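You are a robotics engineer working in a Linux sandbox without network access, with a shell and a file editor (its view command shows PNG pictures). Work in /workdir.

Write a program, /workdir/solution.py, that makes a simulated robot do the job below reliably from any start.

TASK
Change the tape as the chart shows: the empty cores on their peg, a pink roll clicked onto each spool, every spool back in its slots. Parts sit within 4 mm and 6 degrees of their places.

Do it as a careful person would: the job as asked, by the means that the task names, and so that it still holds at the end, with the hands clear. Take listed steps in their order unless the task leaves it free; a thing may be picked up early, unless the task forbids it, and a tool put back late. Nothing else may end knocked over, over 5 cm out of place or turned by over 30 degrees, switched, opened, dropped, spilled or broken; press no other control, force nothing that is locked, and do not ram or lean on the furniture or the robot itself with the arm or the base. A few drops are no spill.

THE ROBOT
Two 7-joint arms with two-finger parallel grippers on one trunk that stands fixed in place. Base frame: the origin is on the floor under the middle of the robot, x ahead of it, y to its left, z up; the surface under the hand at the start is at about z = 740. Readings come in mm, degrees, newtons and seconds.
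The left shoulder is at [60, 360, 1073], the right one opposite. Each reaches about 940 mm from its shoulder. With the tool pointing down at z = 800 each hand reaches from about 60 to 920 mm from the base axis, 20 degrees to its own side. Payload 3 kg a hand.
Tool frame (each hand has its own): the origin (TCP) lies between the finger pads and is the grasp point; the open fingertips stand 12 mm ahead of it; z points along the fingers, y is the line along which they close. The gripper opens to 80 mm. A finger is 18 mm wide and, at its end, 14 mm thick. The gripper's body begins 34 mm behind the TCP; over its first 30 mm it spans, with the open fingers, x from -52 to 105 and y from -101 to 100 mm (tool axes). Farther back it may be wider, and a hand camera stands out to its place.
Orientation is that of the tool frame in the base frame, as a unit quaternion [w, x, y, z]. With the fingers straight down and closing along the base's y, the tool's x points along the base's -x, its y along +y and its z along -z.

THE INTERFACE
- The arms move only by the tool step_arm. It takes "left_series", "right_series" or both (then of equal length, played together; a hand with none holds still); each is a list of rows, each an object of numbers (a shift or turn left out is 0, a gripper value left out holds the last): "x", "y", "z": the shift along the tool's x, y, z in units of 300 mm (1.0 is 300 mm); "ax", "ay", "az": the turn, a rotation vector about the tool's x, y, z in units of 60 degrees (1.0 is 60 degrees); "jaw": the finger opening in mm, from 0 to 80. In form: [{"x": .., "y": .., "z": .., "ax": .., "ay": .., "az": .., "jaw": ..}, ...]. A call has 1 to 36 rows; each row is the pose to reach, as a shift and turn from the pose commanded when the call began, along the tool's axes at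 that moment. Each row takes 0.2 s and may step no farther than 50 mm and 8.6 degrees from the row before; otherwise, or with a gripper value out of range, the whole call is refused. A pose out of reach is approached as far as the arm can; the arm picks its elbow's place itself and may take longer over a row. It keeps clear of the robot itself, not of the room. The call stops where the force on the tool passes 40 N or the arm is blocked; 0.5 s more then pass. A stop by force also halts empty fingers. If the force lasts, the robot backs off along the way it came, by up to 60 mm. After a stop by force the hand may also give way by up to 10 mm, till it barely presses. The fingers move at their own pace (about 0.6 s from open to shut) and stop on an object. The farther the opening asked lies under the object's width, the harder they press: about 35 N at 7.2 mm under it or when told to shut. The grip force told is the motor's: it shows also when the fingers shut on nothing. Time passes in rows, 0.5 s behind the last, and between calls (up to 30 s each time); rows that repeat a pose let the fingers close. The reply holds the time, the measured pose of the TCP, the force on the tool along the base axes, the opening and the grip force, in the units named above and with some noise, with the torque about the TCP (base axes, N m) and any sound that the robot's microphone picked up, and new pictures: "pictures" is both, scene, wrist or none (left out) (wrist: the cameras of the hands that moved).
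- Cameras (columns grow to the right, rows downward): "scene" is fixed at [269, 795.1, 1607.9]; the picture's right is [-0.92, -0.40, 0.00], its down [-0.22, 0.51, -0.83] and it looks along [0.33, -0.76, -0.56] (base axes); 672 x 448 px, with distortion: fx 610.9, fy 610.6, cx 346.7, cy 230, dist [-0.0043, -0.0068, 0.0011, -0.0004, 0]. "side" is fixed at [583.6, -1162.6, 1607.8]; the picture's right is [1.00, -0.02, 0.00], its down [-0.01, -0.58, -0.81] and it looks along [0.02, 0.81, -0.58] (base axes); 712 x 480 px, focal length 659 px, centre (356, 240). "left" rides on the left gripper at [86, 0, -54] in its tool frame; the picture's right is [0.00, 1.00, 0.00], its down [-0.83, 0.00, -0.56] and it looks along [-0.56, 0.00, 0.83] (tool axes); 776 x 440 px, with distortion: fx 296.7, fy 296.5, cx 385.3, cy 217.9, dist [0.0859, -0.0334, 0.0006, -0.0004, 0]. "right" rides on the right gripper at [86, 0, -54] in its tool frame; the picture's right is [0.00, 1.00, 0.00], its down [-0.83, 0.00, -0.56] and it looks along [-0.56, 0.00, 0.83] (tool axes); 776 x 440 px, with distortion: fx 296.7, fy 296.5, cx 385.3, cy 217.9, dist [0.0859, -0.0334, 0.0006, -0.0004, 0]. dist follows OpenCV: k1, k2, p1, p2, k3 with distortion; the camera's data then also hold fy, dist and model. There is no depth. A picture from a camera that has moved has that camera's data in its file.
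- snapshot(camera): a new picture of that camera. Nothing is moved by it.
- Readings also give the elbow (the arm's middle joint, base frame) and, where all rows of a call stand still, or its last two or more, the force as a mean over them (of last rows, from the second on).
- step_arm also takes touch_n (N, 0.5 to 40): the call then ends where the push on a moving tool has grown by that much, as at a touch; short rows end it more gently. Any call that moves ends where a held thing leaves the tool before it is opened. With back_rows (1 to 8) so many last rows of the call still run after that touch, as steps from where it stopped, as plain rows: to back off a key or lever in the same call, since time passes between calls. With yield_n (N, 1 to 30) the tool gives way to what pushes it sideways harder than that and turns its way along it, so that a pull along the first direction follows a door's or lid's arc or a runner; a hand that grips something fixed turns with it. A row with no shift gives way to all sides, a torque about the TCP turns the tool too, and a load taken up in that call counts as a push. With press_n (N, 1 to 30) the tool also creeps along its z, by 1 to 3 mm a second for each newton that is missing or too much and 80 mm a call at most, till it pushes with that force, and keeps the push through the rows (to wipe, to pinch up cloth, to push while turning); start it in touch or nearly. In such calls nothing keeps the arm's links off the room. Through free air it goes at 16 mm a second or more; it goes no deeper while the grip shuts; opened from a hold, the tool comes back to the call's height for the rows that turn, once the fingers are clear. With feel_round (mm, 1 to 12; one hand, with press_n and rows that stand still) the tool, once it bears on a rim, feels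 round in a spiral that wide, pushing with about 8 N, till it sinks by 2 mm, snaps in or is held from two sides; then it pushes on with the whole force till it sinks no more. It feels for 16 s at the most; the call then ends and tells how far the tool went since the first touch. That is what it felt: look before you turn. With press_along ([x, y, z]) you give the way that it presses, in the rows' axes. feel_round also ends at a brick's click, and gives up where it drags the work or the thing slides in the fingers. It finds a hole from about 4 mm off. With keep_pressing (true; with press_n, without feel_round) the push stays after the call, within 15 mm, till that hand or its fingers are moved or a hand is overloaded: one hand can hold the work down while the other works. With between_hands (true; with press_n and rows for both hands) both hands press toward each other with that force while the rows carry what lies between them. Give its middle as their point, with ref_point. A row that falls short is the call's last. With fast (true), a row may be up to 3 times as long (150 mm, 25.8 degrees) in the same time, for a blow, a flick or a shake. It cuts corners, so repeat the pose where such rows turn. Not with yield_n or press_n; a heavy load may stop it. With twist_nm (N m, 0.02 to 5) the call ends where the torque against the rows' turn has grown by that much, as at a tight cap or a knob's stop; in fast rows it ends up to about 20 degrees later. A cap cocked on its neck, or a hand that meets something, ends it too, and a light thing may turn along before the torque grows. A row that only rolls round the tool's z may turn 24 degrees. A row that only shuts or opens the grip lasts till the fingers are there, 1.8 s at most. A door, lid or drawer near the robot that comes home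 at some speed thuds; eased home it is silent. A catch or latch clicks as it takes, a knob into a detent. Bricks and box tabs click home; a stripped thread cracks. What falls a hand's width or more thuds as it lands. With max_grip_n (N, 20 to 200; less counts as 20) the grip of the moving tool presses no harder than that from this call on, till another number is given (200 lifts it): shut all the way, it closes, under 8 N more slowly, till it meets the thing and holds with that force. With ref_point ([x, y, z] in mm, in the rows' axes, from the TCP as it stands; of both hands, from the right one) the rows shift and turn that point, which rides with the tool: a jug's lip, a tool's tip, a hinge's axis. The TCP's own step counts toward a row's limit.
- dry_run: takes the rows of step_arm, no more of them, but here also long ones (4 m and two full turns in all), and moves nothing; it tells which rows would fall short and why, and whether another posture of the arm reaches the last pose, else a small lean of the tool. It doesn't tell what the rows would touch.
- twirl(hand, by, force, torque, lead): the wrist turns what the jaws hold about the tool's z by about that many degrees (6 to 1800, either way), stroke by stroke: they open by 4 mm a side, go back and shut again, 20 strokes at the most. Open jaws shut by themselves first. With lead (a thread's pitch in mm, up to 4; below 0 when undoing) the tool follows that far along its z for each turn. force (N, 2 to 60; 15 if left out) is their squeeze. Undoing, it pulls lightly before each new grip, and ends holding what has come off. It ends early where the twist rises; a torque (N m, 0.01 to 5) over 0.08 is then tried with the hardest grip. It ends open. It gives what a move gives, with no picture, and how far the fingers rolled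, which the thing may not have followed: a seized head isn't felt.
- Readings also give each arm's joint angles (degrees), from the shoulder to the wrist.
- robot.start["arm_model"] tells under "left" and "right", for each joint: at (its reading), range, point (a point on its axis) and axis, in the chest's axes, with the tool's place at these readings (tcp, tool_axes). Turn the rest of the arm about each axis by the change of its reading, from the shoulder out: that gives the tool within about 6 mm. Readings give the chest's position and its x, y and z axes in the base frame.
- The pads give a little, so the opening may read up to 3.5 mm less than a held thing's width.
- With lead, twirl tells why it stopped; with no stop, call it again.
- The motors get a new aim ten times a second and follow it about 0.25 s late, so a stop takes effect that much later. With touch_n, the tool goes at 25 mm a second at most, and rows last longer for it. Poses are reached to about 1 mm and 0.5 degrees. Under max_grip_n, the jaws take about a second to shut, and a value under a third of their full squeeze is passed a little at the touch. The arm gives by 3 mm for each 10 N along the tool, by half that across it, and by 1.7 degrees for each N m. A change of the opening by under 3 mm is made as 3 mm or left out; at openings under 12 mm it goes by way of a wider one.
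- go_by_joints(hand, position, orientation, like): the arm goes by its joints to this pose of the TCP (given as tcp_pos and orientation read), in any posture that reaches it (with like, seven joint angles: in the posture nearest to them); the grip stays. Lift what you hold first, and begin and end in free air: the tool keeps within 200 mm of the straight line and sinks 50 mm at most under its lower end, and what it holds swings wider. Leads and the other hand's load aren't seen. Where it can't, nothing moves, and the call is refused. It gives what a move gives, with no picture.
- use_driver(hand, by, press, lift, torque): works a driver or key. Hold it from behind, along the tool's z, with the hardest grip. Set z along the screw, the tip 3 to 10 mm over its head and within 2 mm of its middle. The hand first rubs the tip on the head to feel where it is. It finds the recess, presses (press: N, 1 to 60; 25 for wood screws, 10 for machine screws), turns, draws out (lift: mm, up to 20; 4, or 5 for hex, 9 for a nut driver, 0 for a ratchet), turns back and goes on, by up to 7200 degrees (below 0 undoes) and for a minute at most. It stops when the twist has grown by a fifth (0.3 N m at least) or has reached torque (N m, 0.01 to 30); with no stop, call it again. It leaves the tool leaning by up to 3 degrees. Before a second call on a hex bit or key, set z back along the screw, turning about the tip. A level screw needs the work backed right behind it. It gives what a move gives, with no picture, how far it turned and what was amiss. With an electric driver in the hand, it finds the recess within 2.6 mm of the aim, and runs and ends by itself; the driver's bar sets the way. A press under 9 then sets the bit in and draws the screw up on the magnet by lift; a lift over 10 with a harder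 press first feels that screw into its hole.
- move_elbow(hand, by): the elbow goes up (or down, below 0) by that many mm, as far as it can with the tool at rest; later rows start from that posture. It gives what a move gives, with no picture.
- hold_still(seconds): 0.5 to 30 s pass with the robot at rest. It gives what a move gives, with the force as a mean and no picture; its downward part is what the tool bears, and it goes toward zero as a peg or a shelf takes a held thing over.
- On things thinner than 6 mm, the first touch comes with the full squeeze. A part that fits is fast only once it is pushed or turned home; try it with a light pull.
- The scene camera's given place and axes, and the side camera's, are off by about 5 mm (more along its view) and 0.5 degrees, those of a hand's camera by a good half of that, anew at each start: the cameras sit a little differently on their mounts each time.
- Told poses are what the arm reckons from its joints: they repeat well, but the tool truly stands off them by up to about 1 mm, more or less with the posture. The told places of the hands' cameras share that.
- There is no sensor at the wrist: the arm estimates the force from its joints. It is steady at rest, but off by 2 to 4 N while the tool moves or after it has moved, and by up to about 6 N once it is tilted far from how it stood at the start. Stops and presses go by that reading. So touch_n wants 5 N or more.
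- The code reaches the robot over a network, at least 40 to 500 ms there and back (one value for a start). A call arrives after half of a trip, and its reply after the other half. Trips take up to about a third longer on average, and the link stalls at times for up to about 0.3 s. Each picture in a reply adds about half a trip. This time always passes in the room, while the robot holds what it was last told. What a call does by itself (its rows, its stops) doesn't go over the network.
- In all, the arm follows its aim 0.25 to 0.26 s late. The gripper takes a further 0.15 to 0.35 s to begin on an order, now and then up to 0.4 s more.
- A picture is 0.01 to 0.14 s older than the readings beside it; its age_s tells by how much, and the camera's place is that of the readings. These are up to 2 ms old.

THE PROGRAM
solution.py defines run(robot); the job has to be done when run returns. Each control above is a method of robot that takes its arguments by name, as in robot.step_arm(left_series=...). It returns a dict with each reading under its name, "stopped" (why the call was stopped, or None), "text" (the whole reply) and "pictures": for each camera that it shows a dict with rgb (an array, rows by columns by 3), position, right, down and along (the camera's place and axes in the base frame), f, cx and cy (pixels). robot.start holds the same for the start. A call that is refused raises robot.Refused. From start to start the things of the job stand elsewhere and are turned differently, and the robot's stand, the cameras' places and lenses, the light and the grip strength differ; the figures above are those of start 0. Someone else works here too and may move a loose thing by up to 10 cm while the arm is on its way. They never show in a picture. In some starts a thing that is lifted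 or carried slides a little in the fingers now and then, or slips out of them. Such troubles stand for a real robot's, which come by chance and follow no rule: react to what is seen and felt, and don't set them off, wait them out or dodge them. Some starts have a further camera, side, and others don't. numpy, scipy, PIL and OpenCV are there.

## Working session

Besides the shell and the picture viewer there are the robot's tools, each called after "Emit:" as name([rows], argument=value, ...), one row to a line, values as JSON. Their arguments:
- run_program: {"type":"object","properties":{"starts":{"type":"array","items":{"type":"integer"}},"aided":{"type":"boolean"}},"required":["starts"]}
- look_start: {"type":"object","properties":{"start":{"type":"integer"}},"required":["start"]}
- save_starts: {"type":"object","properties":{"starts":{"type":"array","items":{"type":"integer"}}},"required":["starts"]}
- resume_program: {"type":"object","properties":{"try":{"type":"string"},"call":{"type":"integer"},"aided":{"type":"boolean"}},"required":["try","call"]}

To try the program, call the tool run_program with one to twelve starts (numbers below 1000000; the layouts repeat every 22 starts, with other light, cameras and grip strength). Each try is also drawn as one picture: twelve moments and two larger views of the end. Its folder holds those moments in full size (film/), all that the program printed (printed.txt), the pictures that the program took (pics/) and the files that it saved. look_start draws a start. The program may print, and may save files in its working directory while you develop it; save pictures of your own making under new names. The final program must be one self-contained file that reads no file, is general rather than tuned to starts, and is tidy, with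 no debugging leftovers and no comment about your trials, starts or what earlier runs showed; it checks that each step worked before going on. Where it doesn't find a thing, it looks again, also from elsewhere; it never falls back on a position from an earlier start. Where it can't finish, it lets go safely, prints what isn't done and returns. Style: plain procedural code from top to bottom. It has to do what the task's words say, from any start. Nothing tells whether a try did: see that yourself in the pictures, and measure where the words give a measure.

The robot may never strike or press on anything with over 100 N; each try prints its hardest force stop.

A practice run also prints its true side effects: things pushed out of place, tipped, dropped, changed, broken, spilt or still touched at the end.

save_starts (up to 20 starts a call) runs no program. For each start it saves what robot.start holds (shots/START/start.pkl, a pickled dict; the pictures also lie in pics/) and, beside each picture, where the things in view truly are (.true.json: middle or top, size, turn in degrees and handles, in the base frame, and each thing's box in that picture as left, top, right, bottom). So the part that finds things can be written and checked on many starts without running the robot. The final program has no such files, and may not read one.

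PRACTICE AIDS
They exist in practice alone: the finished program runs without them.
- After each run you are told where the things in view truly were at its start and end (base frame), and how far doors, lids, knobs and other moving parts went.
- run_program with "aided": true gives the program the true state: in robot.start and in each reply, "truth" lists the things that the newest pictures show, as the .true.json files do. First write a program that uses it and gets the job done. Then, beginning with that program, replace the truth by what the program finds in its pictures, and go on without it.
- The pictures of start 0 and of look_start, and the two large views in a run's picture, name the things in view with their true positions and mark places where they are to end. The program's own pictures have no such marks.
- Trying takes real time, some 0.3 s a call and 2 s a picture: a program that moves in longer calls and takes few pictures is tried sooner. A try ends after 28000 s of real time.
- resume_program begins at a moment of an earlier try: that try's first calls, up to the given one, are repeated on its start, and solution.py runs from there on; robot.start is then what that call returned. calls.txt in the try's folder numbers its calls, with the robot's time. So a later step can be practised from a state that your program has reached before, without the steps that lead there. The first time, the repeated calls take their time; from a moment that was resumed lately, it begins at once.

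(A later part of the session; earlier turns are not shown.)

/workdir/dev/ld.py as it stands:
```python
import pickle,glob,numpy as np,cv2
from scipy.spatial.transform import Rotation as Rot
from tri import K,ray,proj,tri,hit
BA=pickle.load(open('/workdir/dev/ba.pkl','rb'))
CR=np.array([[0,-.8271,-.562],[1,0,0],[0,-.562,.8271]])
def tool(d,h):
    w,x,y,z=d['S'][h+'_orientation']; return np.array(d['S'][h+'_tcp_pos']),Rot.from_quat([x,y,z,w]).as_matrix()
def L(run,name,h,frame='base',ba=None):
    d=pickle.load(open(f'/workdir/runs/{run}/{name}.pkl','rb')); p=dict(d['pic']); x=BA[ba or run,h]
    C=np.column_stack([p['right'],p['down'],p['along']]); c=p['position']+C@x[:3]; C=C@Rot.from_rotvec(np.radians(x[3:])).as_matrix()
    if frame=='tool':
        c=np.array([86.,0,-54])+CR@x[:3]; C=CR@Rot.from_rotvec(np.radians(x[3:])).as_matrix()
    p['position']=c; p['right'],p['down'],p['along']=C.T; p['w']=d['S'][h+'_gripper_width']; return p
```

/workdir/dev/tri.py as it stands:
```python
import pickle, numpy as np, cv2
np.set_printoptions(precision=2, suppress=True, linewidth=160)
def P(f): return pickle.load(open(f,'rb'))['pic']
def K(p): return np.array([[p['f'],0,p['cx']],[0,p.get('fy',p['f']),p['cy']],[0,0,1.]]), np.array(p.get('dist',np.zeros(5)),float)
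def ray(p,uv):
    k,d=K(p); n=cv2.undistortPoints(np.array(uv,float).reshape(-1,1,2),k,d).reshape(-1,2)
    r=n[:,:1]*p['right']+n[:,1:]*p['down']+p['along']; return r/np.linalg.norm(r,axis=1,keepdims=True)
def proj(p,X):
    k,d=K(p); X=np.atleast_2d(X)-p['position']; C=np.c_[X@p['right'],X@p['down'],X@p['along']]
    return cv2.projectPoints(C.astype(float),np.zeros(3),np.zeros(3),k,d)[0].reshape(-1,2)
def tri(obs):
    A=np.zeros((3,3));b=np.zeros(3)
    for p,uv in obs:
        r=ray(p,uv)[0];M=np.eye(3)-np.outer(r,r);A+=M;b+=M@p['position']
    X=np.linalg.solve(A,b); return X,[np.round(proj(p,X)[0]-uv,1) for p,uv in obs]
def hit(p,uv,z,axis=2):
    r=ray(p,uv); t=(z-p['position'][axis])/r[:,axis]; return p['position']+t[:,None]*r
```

View /workdir/runs/011_start0/film.png

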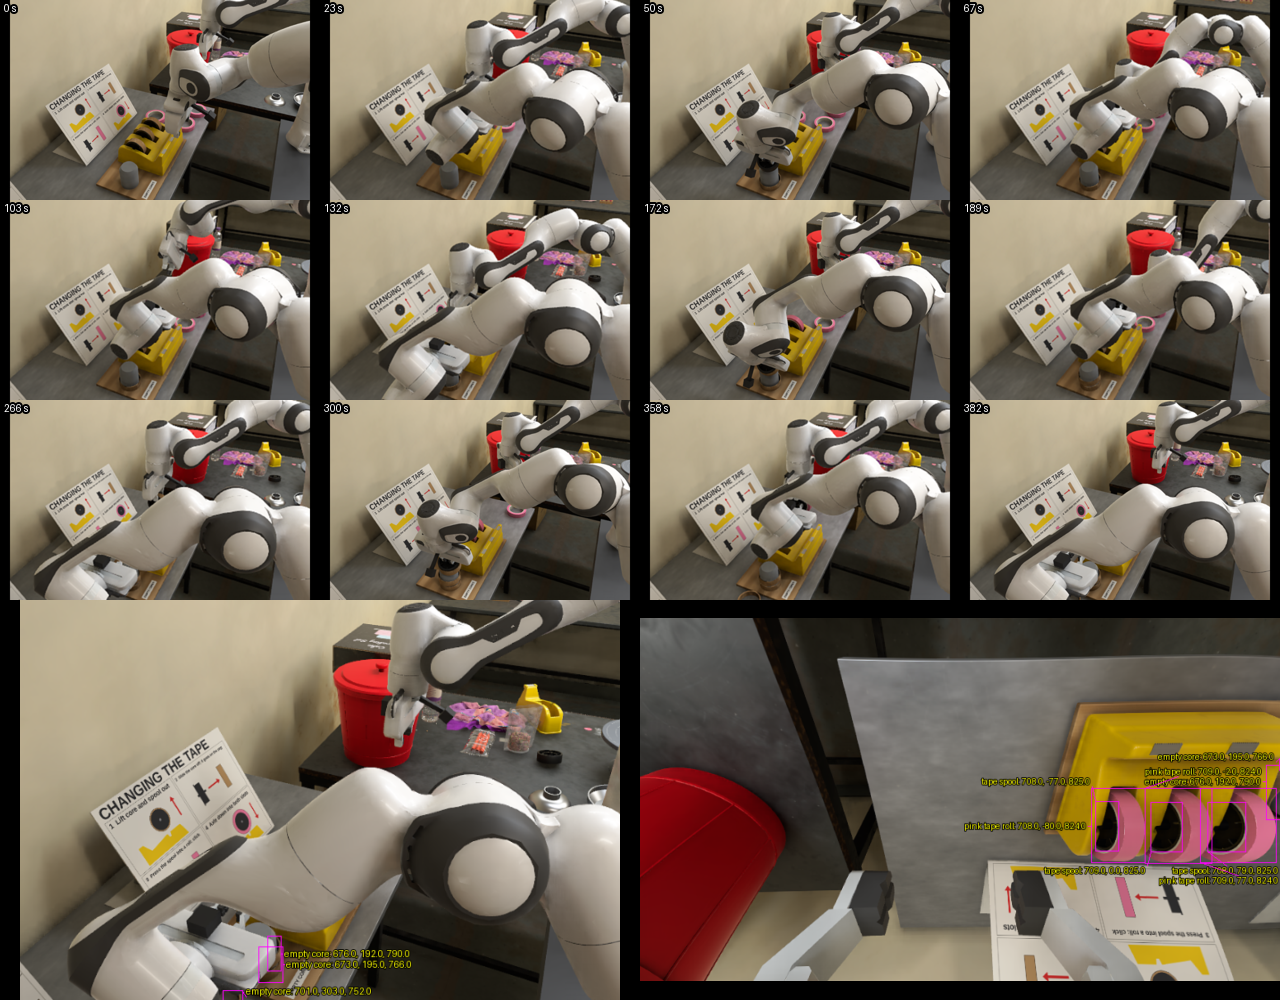

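```bash
cd /workdir; cat runs/011_start0/printed.txt | cut -c1-180 | sed -n 193,240p; grep -n heard runs/011_start0/*.txt | head; cd runs/011_start0; python3 ../../dev/mont.py s0_03_l.pkl s1_03_l.pkl s0_04_l.pkl s1_04_l.pkl s0_05_l.pkl s1_05_l.pkl -c 2 -g 0.5
```

```text
=== spool 2
254 l [ 650.  298. 1000.] e [ 0.  -0.9  0.2] 0.2 F [-2.0, -0.7, 1.0] w 24.3 q [5, 34, -24, 107, 87, 110, -140] 
255 r [708.  78. 955.] e [-0.1 -0.6  0.6] 0.3 F [-0.8, -0.2, 0.2] w 49.7 q [26, 54, 16, 53, -13, 74, 39] 
   T s2_00  []
258 r [708.  78. 863.] e [-0.5 -0.2 -0.4] 0.2 F [0.9, 1.3, -1.5] w 49.7 q [26, 60, 14, 57, -14, 65, 39] 
   T s2_01  []
grip right 0 -> 25.5 35.1 F [0.7, 1.7, -1.2] 
   T s2_01b spool [709, 76, 825] t90 | core [709, 77, 824] t90 []
264 r [708.  78. 953.] e [ 0.   0.8 -0.3] 0.1 F [-1.1, -2.0, -0.8] w 25.5 q [26, 55, 15, 53, -12, 74, 38] 
   T s2_02 spool [709, 77, 914] t90 | core [709, 77, 914] t90 []
266 r [ 650.  -20. 1038.] e [ 0.3 -0.7 -0.7] 0.1 F [-0.7, 1.1, -0.7] w 25.5 q [14, 26, 19, 89, -9, 67, 35] 
268 l [ 650.   70. 1000.] e [ 0.4 -0.3 -0.3] 0.2 F [-2.2, 0.4, 2.1] w 24.3 q [22, 31, -15, 110, 102, 90, -139] 
   T s2_03  []
   !!!! OFF spool by [ 1. -2. -1.]
271 l [651.  23. 999.] e [ 0.2 -0.1  0.1] 0.3 F [-2.4, 0.3, 1.4] w 24.3 q [24, 32, -12, 108, 105, 86, -139] 
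   T s2_04 core [651, -22, 999] t90 []
273 l [651.   -5.5 999. ] e [ 0.9  2.8 -0.2] 0.3 F [-2.4, 5.0, 0.6] w 24.2 q [26, 33, -11, 106, 106, 84, -138] 
grip left 0 -> 14.3 34.5 F [-3.5, 5.5, 0.8] 
   T s2_05 spool [651, -26, 999] t89 | core [651, -26, 998] t89 []
grip right 50 -> 50.4 0.1 F [-0.1, 0.6, -0.6] 
279 r [ 650.  -20. 1100.] e [-0.5 -0.5  0.2] 0.4 F [-0.4, -0.2, -2.2] w 50.4 q [15, 24, 19, 82, -8, 75, 34] 
   T s2_06 spool [651, -29, 1000] t89 | core [651, -29, 999] t89 []
   !!!! OFF spool by [ 0. -7.  1.]
283 r [ 620. -300. 1000.] e [0.1 0.2 0. ] 0.4 F [-1.1, 0.3, 0.6] w 40.6 q [-8, 7, 14, 121, -2, 52, -38] 
286 l [670.  257.5 956. ] e [ 0.1 -1.3  0. ] 0.2 F [-2.2, 0.9, 1.7] w 14.3 q [6, 40, -20, 103, 91, 106, -142] 
   T s2_07a  []
289 l [670.  256.5 911.6] e [-0.2 -0.7  0.6] 0.2 F [-1.3, -0.5, 1.1] w 14.3 q [16, 38, -26, 105, 83, 90, -142] 
   T s2_07b core [669, 233, 904] t107 []
291 l [670.  239.7 887.2] e [-0.3 -0.2  0.2] 0.1 F [-1.2, -0.6, 1.6] w 14.3 q [21, 37, -28, 106, 80, 81, -140] 
   T s2_07c spool [669, 219, 876] t119 | core [669, 216, 874] t122 []
   !!!! OFF spool by [-1.  -6.4 -3. ]
294 l [670.  225.3 888.7] e [ 0.4 -0.4  0.2] 0.3 F [-0.4, 1.1, 1.7] w 14.3 q [30, 33, -31, 108, 72, 67, -132] 
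   T s2_08_45 spool [670, 208, 872] t134 | core [670, 205, 869] t138 []
   T: 
296 l [670.  212.3 887.3] e [ 0.3 -0.2  0.2] 0.3 F [-0.3, 0.0, 1.5] w 14.3 q [40, 33, -36, 109, 61, 58, -123] 
   T s2_08_60 spool [670, 201, 867] t150 | core [670, 197, 859] t156 []
   T: spool [670, 200, 868] t150 y107
299 l [670.  201.7 887.9] e [ 0.  -0.5  0.5] 0.2 F [-0.7, -0.6, 1.3] w 14.3 q [49, 34, -40, 109, 48, 52, -109] 
   T s2_08_75 spool [670, 195, 866] t165 | core [670, 194, 857] t171 []
   T: 
302 l [670.  196.  887.5] e [-0.1 -0.4 -0.2] 0.3 F [0.5, -1.5, 1.6] w 14.3 q [58, 38, -48, 107, 36, 51, -98] 
   T s2_08_90 spool [670, 196, 864] t180 | core [670, 197, 855] t174 []
   T: 
304 l [670.  196.  952.5] e [-0.2  0.1 -0.6] 0.2 F [0.6, -0.8, 0.6] w 14.3 q [62, 33, -53, 106, 32, 57, -95] 
   T s2_09 spool [669, 196, 929] t180 | core [687, 241, 820] t96 | core [676, 192, 790] t180 | core [673, 195, 766] t180 []
   T: core [701, 303, 752] t0 y-130
308 l [670.  207.7 987.7] e [-0.4  0.  -0.1] 0.1 F [-0.2, -0.4, 1.3] w 14.3 q [38, 25, -40, 108, 67, 72, -123] 
310 l [ 650.    -3.5 1000. ] e [-0.1 -0.4  0.3] 0.2 F [-1.6, -1.1, 1.7] w 14.3 q [33, 33, -19, 107, 109, 87, -138] 
```

View /tmp/m.png

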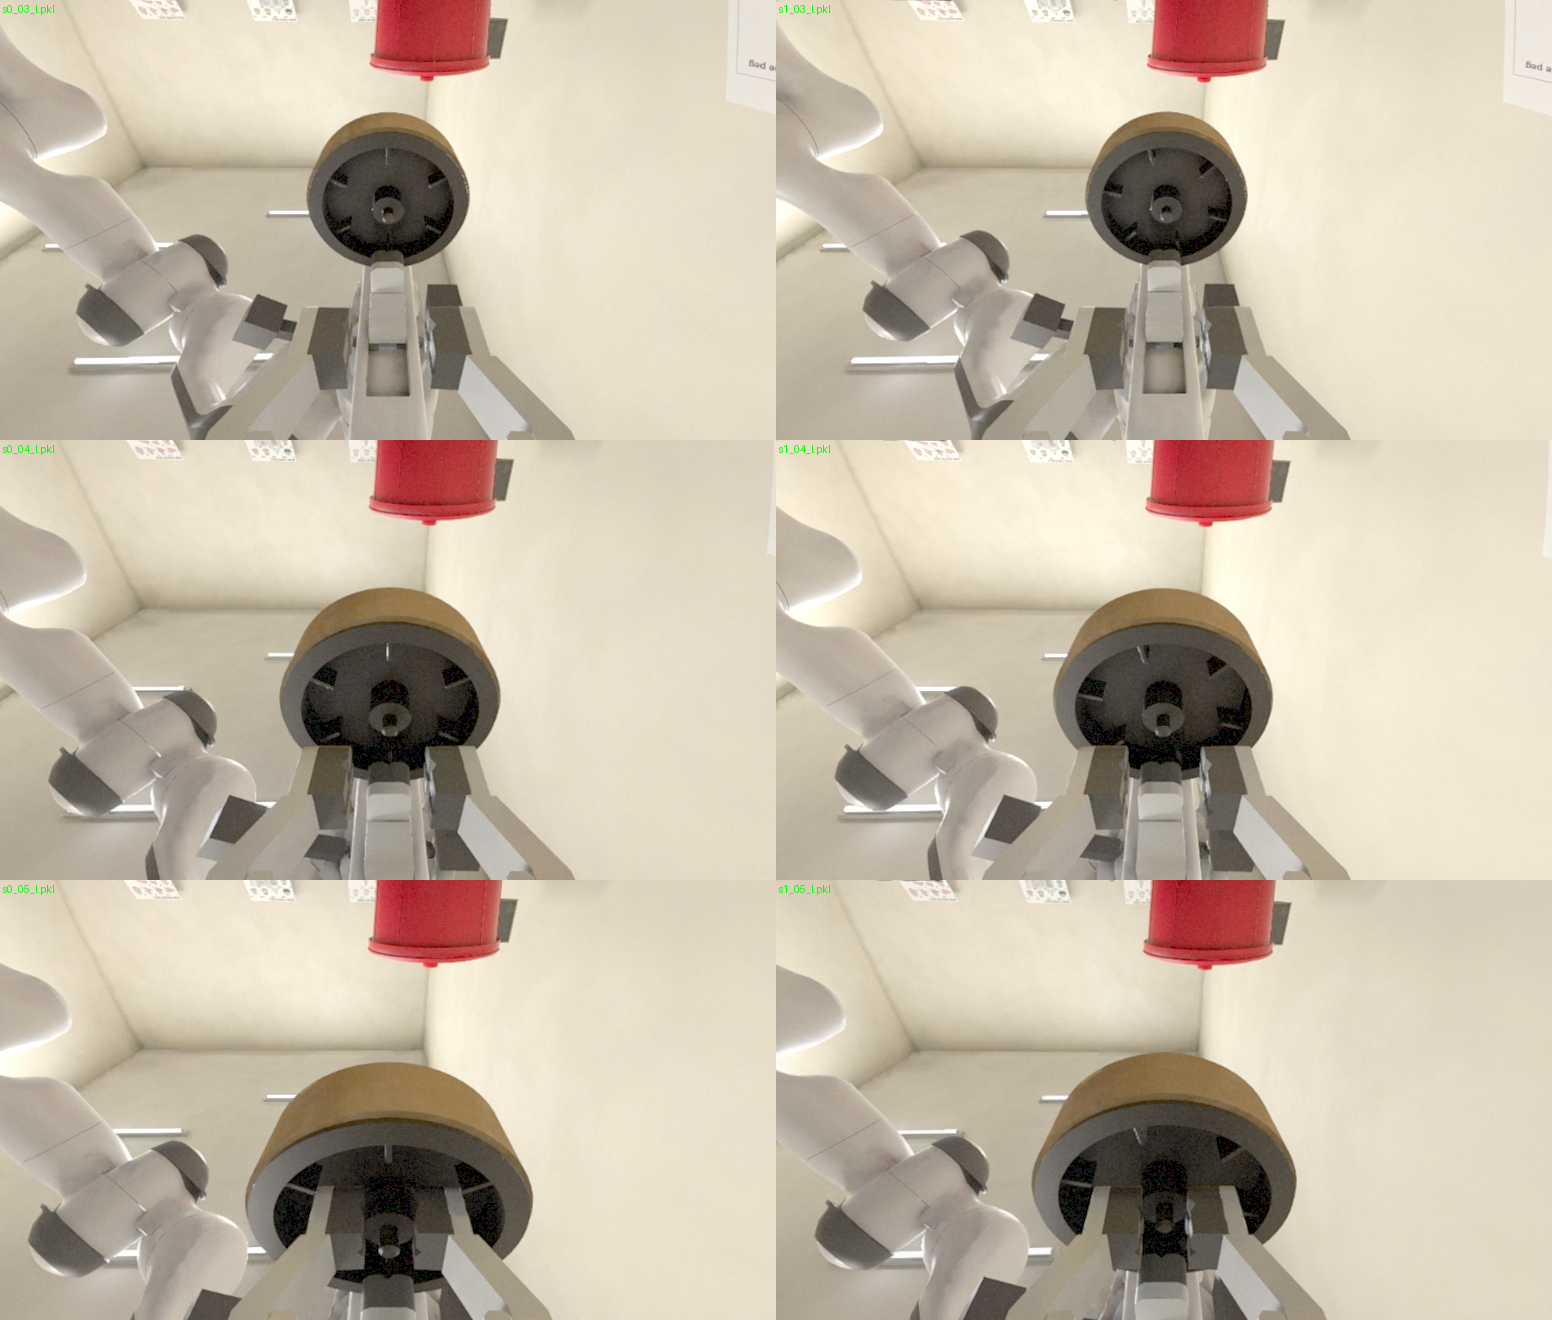

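```bash
cd /workdir/dev; cat > rect.py <<'EOF'
import sys,numpy as np,cv2
from ld import *
def rect(p,c,ex,ey,half=45,s=8,g=0.45):
    u=np.arange(-half*s,half*s+1)/s
    U,W=np.meshgrid(u,u)
    Xs=c+U.reshape(-1,1)*ex+W.reshape(-1,1)*ey
    uv=proj(p,Xs).reshape(len(u),len(u),2).astype(np.float32)
    im=cv2.remap(p['rgb'],uv[...,0],uv[...,1],cv2.INTER_CUBIC)
    im=(255*(im/255.)**g).astype(np.uint8)
    return im
if __name__=='__main__':
    ims=[]
    for n,c in (('s0_04_l',(650,-22,1000)),('s1_04_l',(651,-22,999))):
        p=L('011_start0',n,'left',ba='010_start0')
        row=[]
        for dy in (14,12):
            im=rect(p,np.array(c)+[0,dy,0],np.array([1.,0,0]),np.array([0,0,1.]))
            for r in (3,8,23,33,40):
                for a in np.radians(np.arange(0,360,5)): cv2.circle(im,(int(360+8*r*np.cos(a)),int(360+8*r*np.sin(a))),1,(255,0,0),-1)
            row.append(im)
        ims.append(np.hstack(row))
    cv2.imwrite('/tmp/m.png',np.vstack(ims)[...,::-1])
EOF
python3 rect.py
```

```text
(no output)
```

View /tmp/m.png

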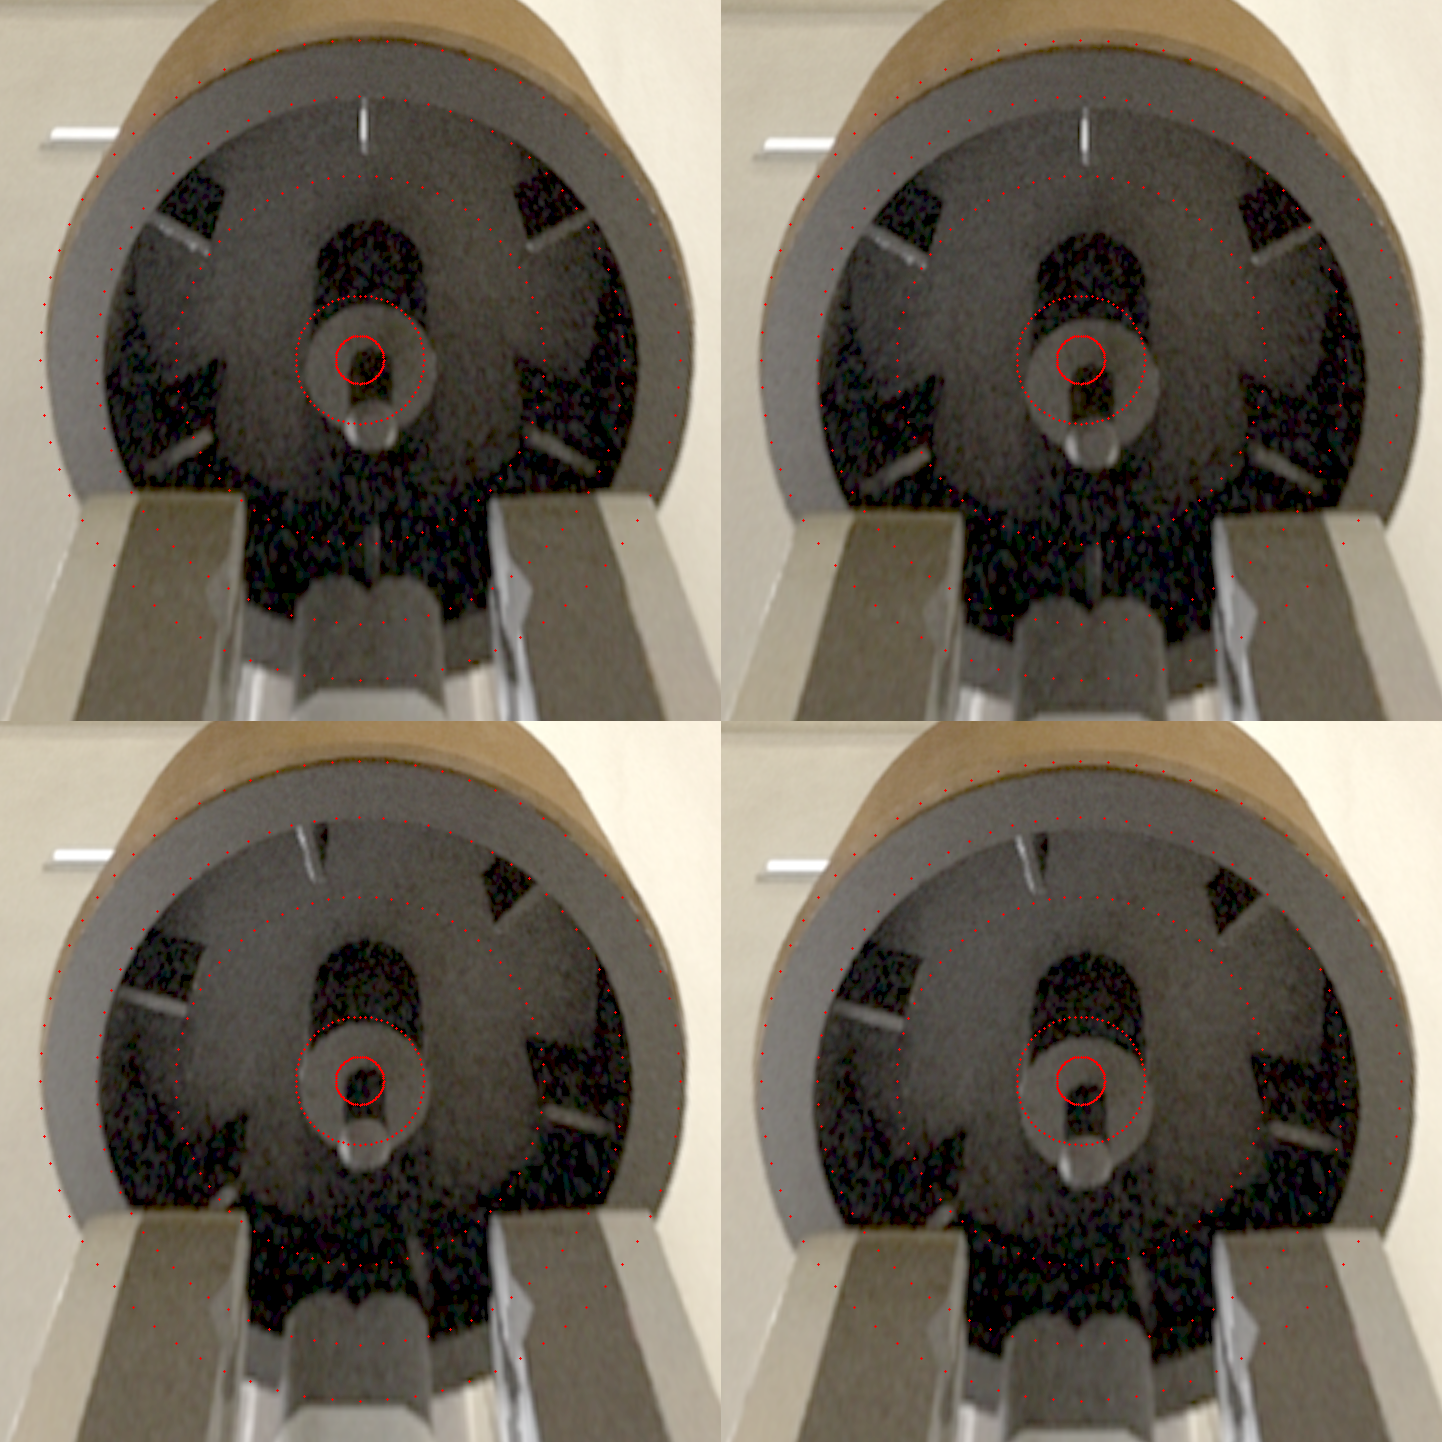

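```bash
cd /workdir/runs/011_start0; python3 ../../dev/mont.py s0_07a_l.pkl s0_07b_l.pkl s0_07c_l.pkl s0_08_45_l.pkl s0_09_l.pkl s2_08_90_l.pkl ../010_start0/peg_1.pkl ../010_start0/peg_2.pkl -c 2 -g 0.7
```

```text
(no output)
```

View /tmp/m.png

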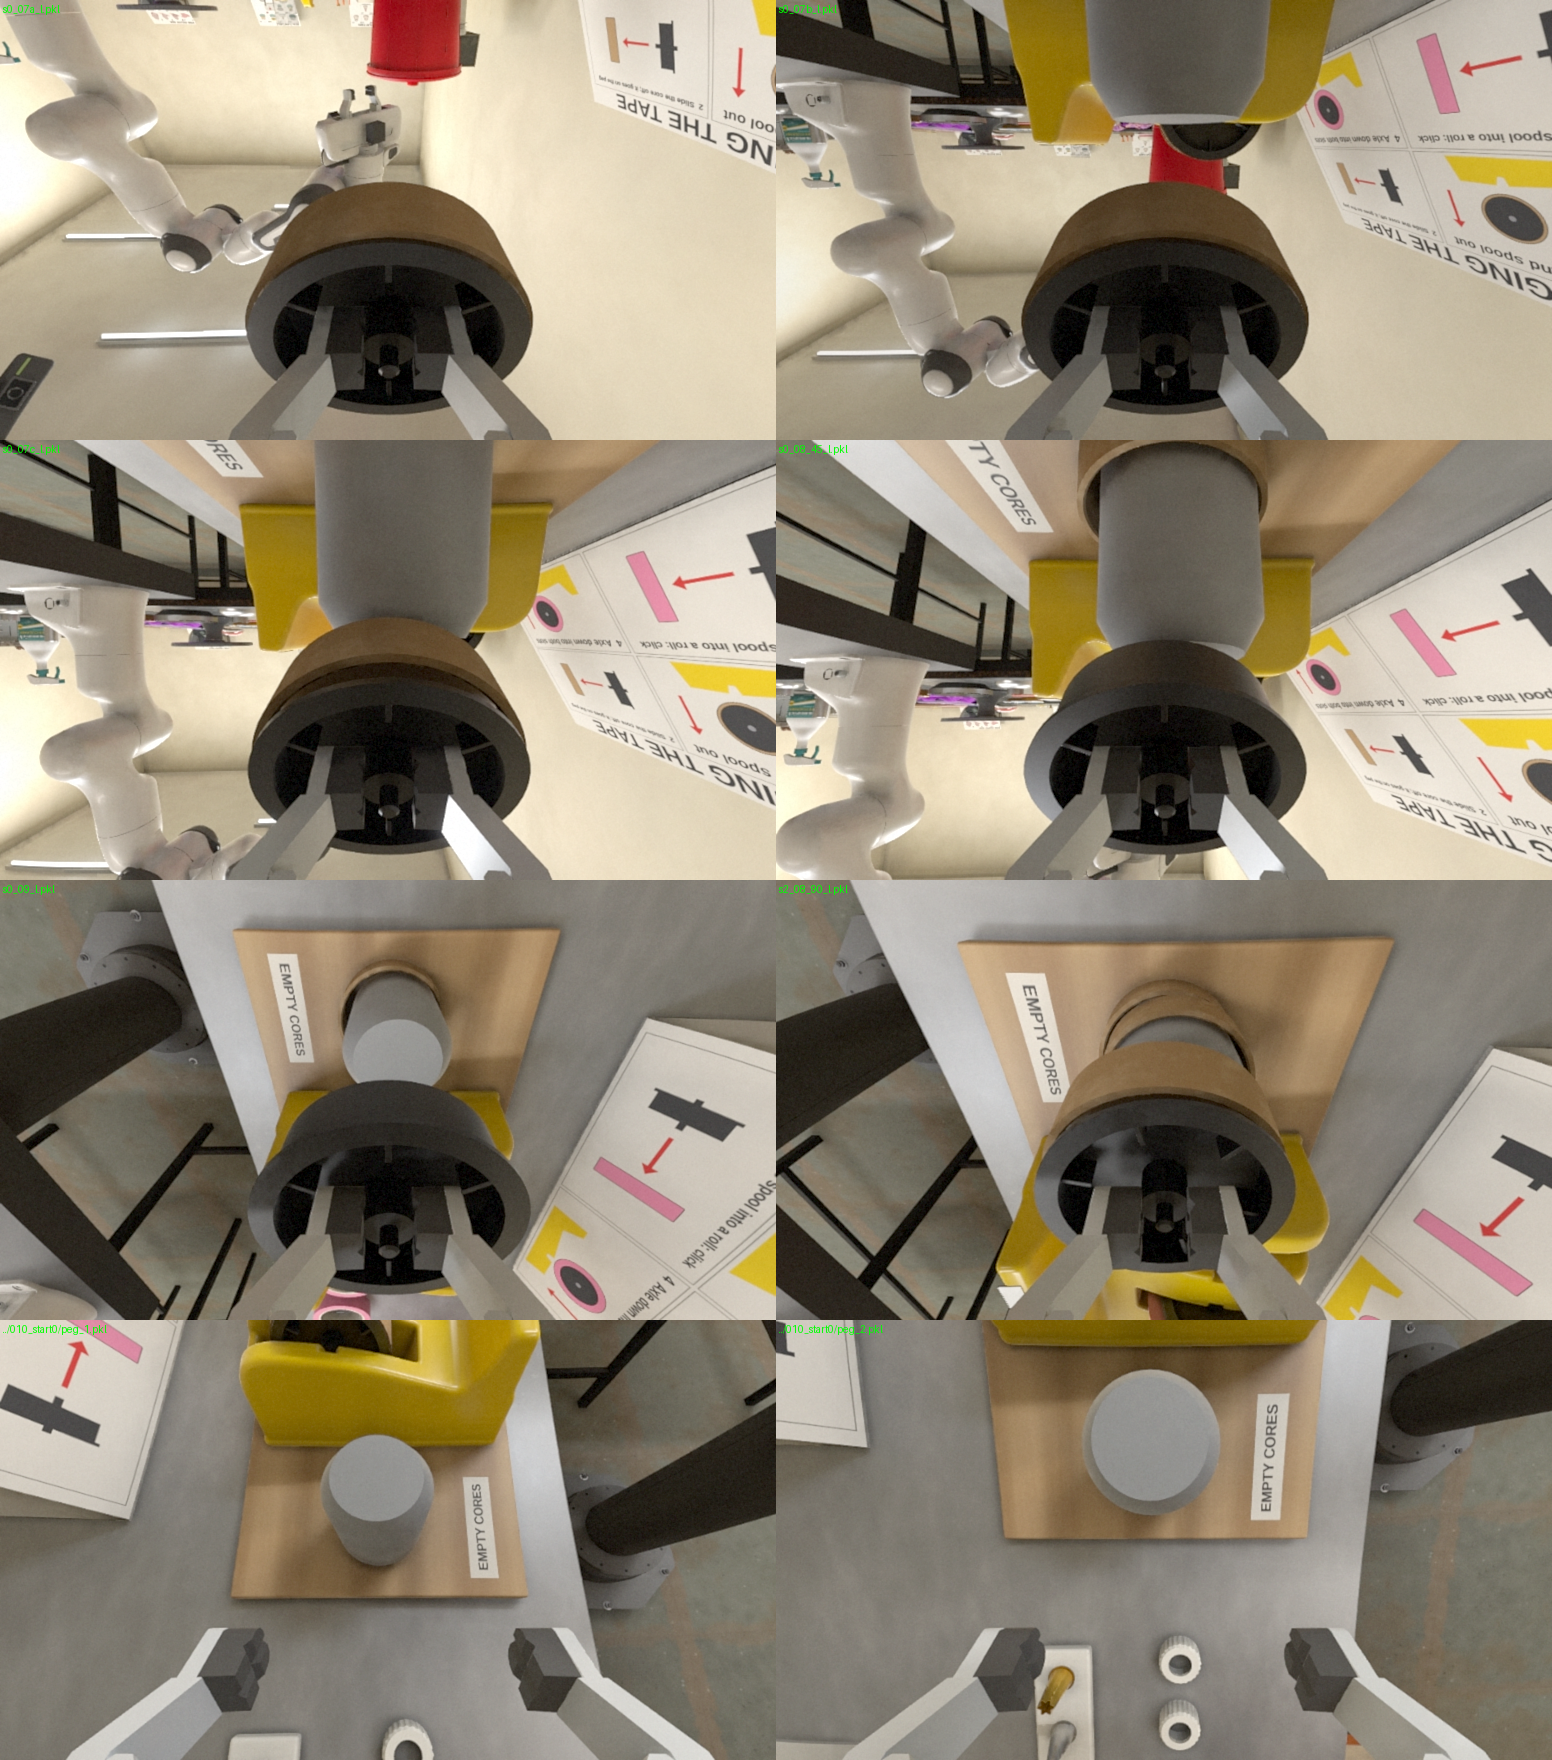

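```bash
cd /workdir/dev; cat > ef.py <<'EOF'
import numpy as np, cv2
from scipy.optimize import least_squares
from scipy.spatial.transform import Rotation as Rot
from ld import L, proj, ray, tool
np.set_printoptions(precision=2,suppress=True,linewidth=170)
X,Y,Z=np.eye(3)
def unit(v): return np.asarray(v,float)/np.linalg.norm(v)
def circle(c,ax,r,a0=0,a1=360,n=72,ref=None):
    ax=unit(ax); e=unit(np.cross(ax,np.cross(ref if ref is not None else (X if abs(ax[0])<.9 else Y),ax))); f=np.cross(ax,e)
    a=np.radians(np.linspace(a0,a1,n,endpoint=False))[:,None]
    return c+r*(np.cos(a)*e+np.sin(a)*f), -np.sin(a)*e+np.cos(a)*f
def line(a,b,n=20):
    t=np.linspace(0,1,n)[:,None]; return a+(b-a)*t, np.tile(unit(b-a),(n,1))
def sil(eye,c,ax,r,h0,h1,n=20):
    d=eye-c; d=d-ax*(d@ax); D=np.linalg.norm(d); e=d/D; f=np.cross(ax,e); k=r/D
    return cat(*[line(c+r*(k*e+s*np.sqrt(1-k*k)*f)+h0*ax,c+r*(k*e+s*np.sqrt(1-k*k)*f)+h1*ax,n) for s in (1,-1)])
def cat(*a): return np.vstack([x[0] for x in a]),np.vstack([x[1] for x in a])
def prep(p):
    if 'im' not in p: p['im']=cv2.GaussianBlur((np.sqrt(p['rgb'].astype(np.float32)/255)*255),(0,0),0.8)
    return p['im']
def find(p,P,T,reach):
    im=prep(p); uv=proj(p,P); t=proj(p,P+T*0.2)-uv; t/=np.linalg.norm(t,axis=1,keepdims=True); n=np.c_[-t[:,1],t[:,0]]
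    s=np.arange(-reach-1,reach+1.01,0.5)
    prof=0
    for o in (-1.5,0,1.5):
        q=(uv[:,None]+s[None,:,None]*n[:,None]+o*t[:,None]).astype(np.float32)
        prof=prof+cv2.remap(im,q[...,0],q[...,1],cv2.INTER_LINEAR)/3
    g=np.linalg.norm(prof[:,2:]-prof[:,:-2],axis=2); s=s[1:-1]
    i=np.argmax(g[:,1:-1],1)+1; k=np.arange(len(i)); a,b,c=g[k,i-1],g[k,i],g[k,i+1]
    ok=(b>=a)&(b>=c)&(b>3)&(uv[:,0]>reach+2)&(uv[:,0]<im.shape[1]-reach-3)&(uv[:,1]>reach+2)&(uv[:,1]<im.shape[0]-reach-3)
    off=s[i]+0.25*(a-c)/np.minimum(a-2*b+c,-1e-6)
    return uv+np.where(ok,off,0)[:,None]*n,n,ok
def fit(model,x0,pics,reaches=(8,5,3,2,2),prior=None):
    x=np.array(x0,float)
    for re in reaches:
        M=[find(p,*model(x,p),re) for p in pics]
        def res(x):
            r=[((proj(p,model(x,p)[0])-m[0])*m[1]).sum(1)[m[2]] for p,m in zip(pics,M)]
            if prior is not None: r.append((x-x0)/prior*0.3)
            return np.concatenate(r)
        s=least_squares(res,x,loss='cauchy',f_scale=max(0.3,re/6)); x=s.x
    return x,s.fun,M
def draw(p,P,M=None,s=2,g=0.6):
    im=cv2.resize((255*(p['rgb']/255.)**g).astype(np.uint8),None,fx=s,fy=s,interpolation=cv2.INTER_CUBIC)
    for u in proj(p,P): cv2.circle(im,tuple(int(v) for v in np.clip((u+.5)*s-.5,-9999,9999)),1,(255,0,0),-1)
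    if M is not None:
        for u in M[0][M[2]]: cv2.circle(im,tuple(int(v) for v in (u+.5)*s-.5),1,(0,255,0),-1)
    return im
def show(ims,cols=2,out='/tmp/m.png'):
    while len(ims)%cols: ims.append(ims[0]*0)
    cv2.imwrite(out,np.vstack([np.hstack(ims[i:i+cols]) for i in range(0,len(ims),cols)])[...,::-1])
EOF
cat > pegfit.py <<'EOF'
from ef import *
import sys
def run(run,names):
    pics=[]
    for r,n,parts in names:
        p=L(r,n,'left',ba=run); p['parts']=parts; pics.append(p)
    def model(x,p):
        c=np.array([x[0],x[1],x[2]]); out=[]
        if 't' in p['parts']: out.append(circle(c,Z,x[3]))
        if 's' in p['parts']: out.append(sil(p['position'],c,Z,x[4],-50,-x[5]-2))
        if 'h' in p['parts']: out.append(circle(c-x[5]*Z,Z,x[4]))
        return cat(*out)
    x,r,M=fit(model,[672,195,846,27,33,10],pics); print(x,np.median(abs(r)))
    return [draw(p,model(x,p)[0],m,s=1.5)[:600,250:900] for p,m in zip(pics,M)]
ims=run('010_start0',[('010_start0','peg_1','ts'),('010_start0','peg_2','th'),('011_start0','s0_07b_l','s'),('011_start0','s0_07c_l','s'),('011_start0','s0_08_45_l','s'),('011_start0','s0_09_l','t')])
run('010_start3',[('010_start3','peg_1','ts'),('010_start3','peg_2','th')])
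show(ims,3)
EOF
python3 pegfit.py
```

```text
[676.03 195.71 843.06  26.78  34.29  11.96] 0.3069175014874618
[673.08 194.48 840.03  29.75  32.72  12.36] 0.405326956643694
```

View /tmp/m.png

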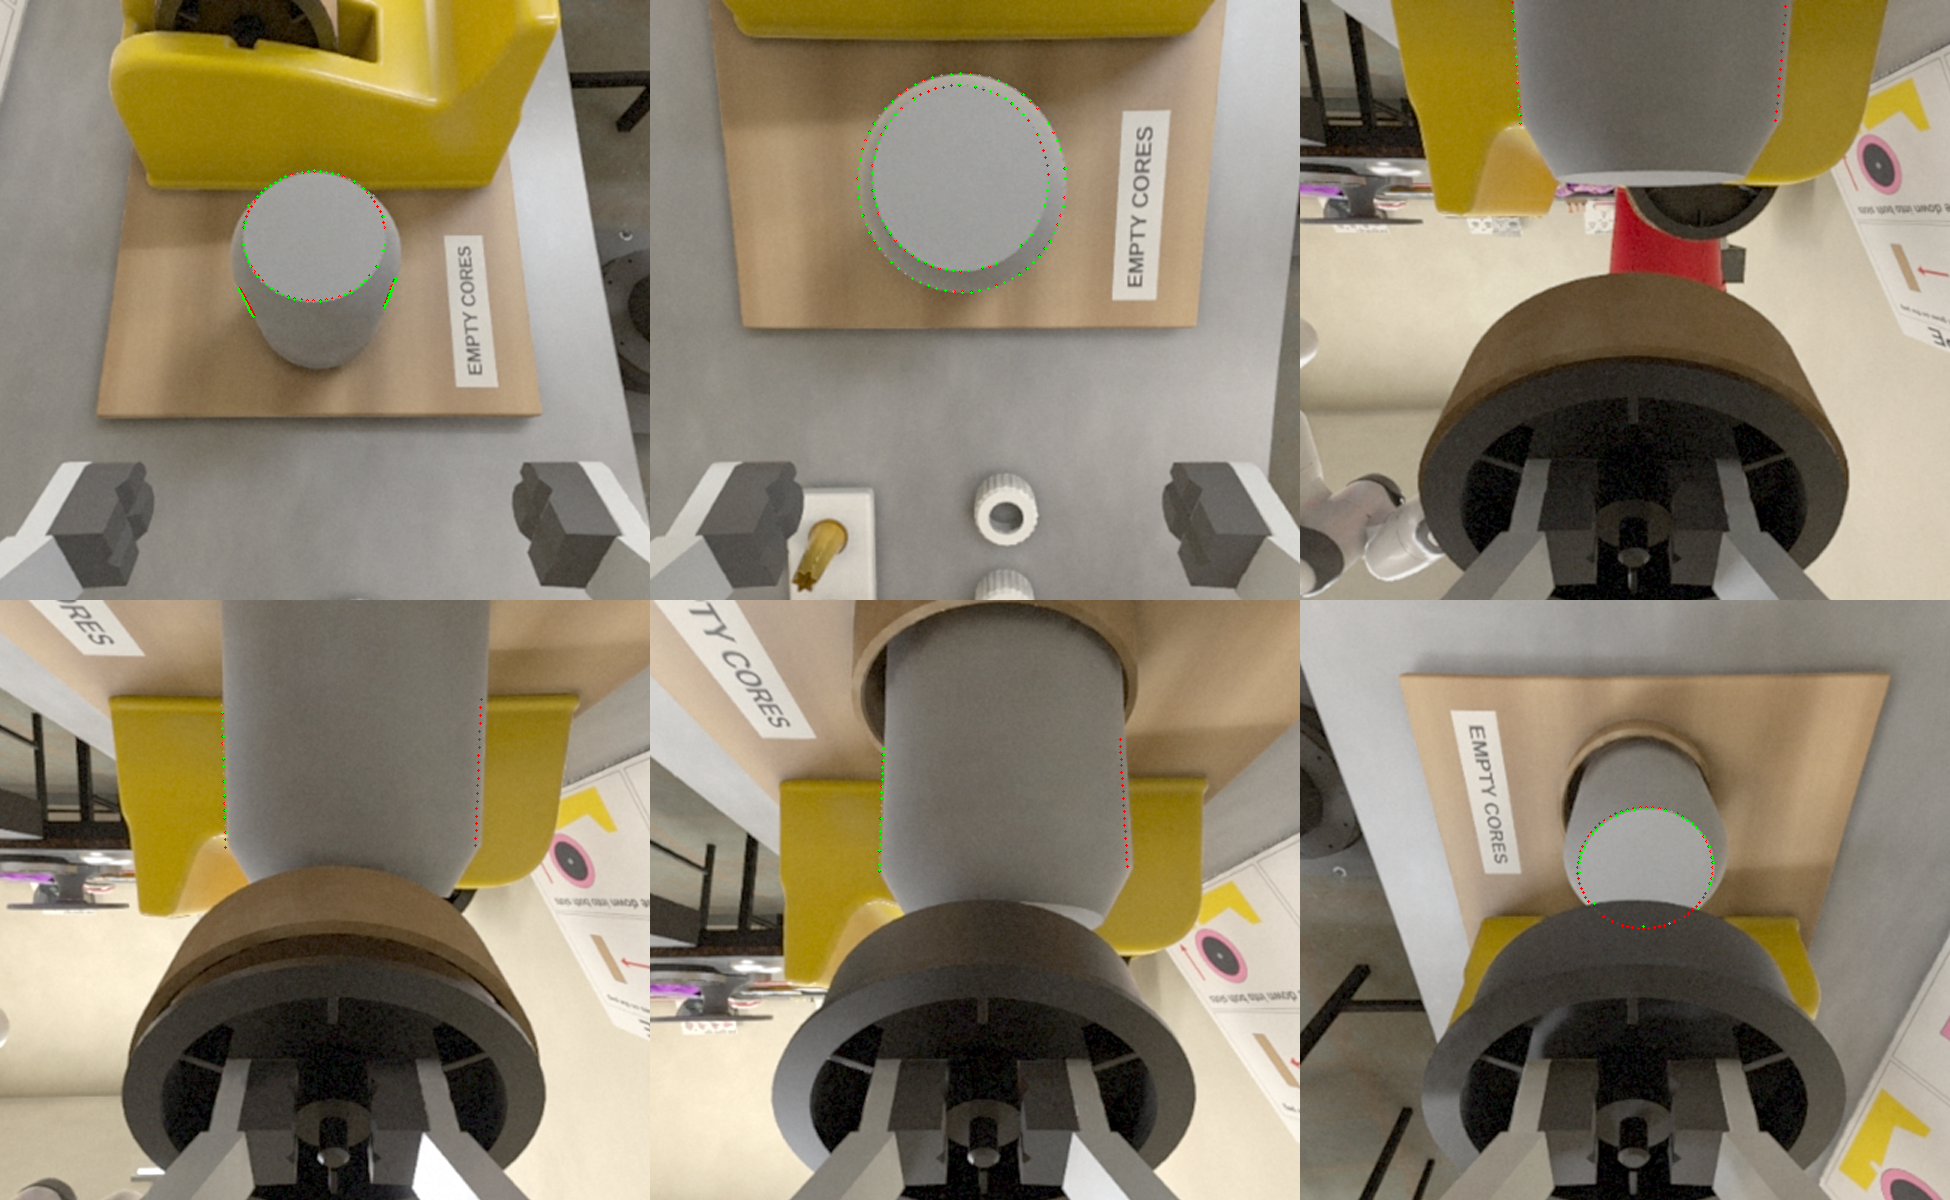

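```bash
cd /workdir; python3 dev/mont.py shots/{1,2,3,4,5,6,7,8}/pics/000_right.png -c 2 -g 0.6 -s 1.6 -b 90,280,690,440
```

```text
(no output)
```

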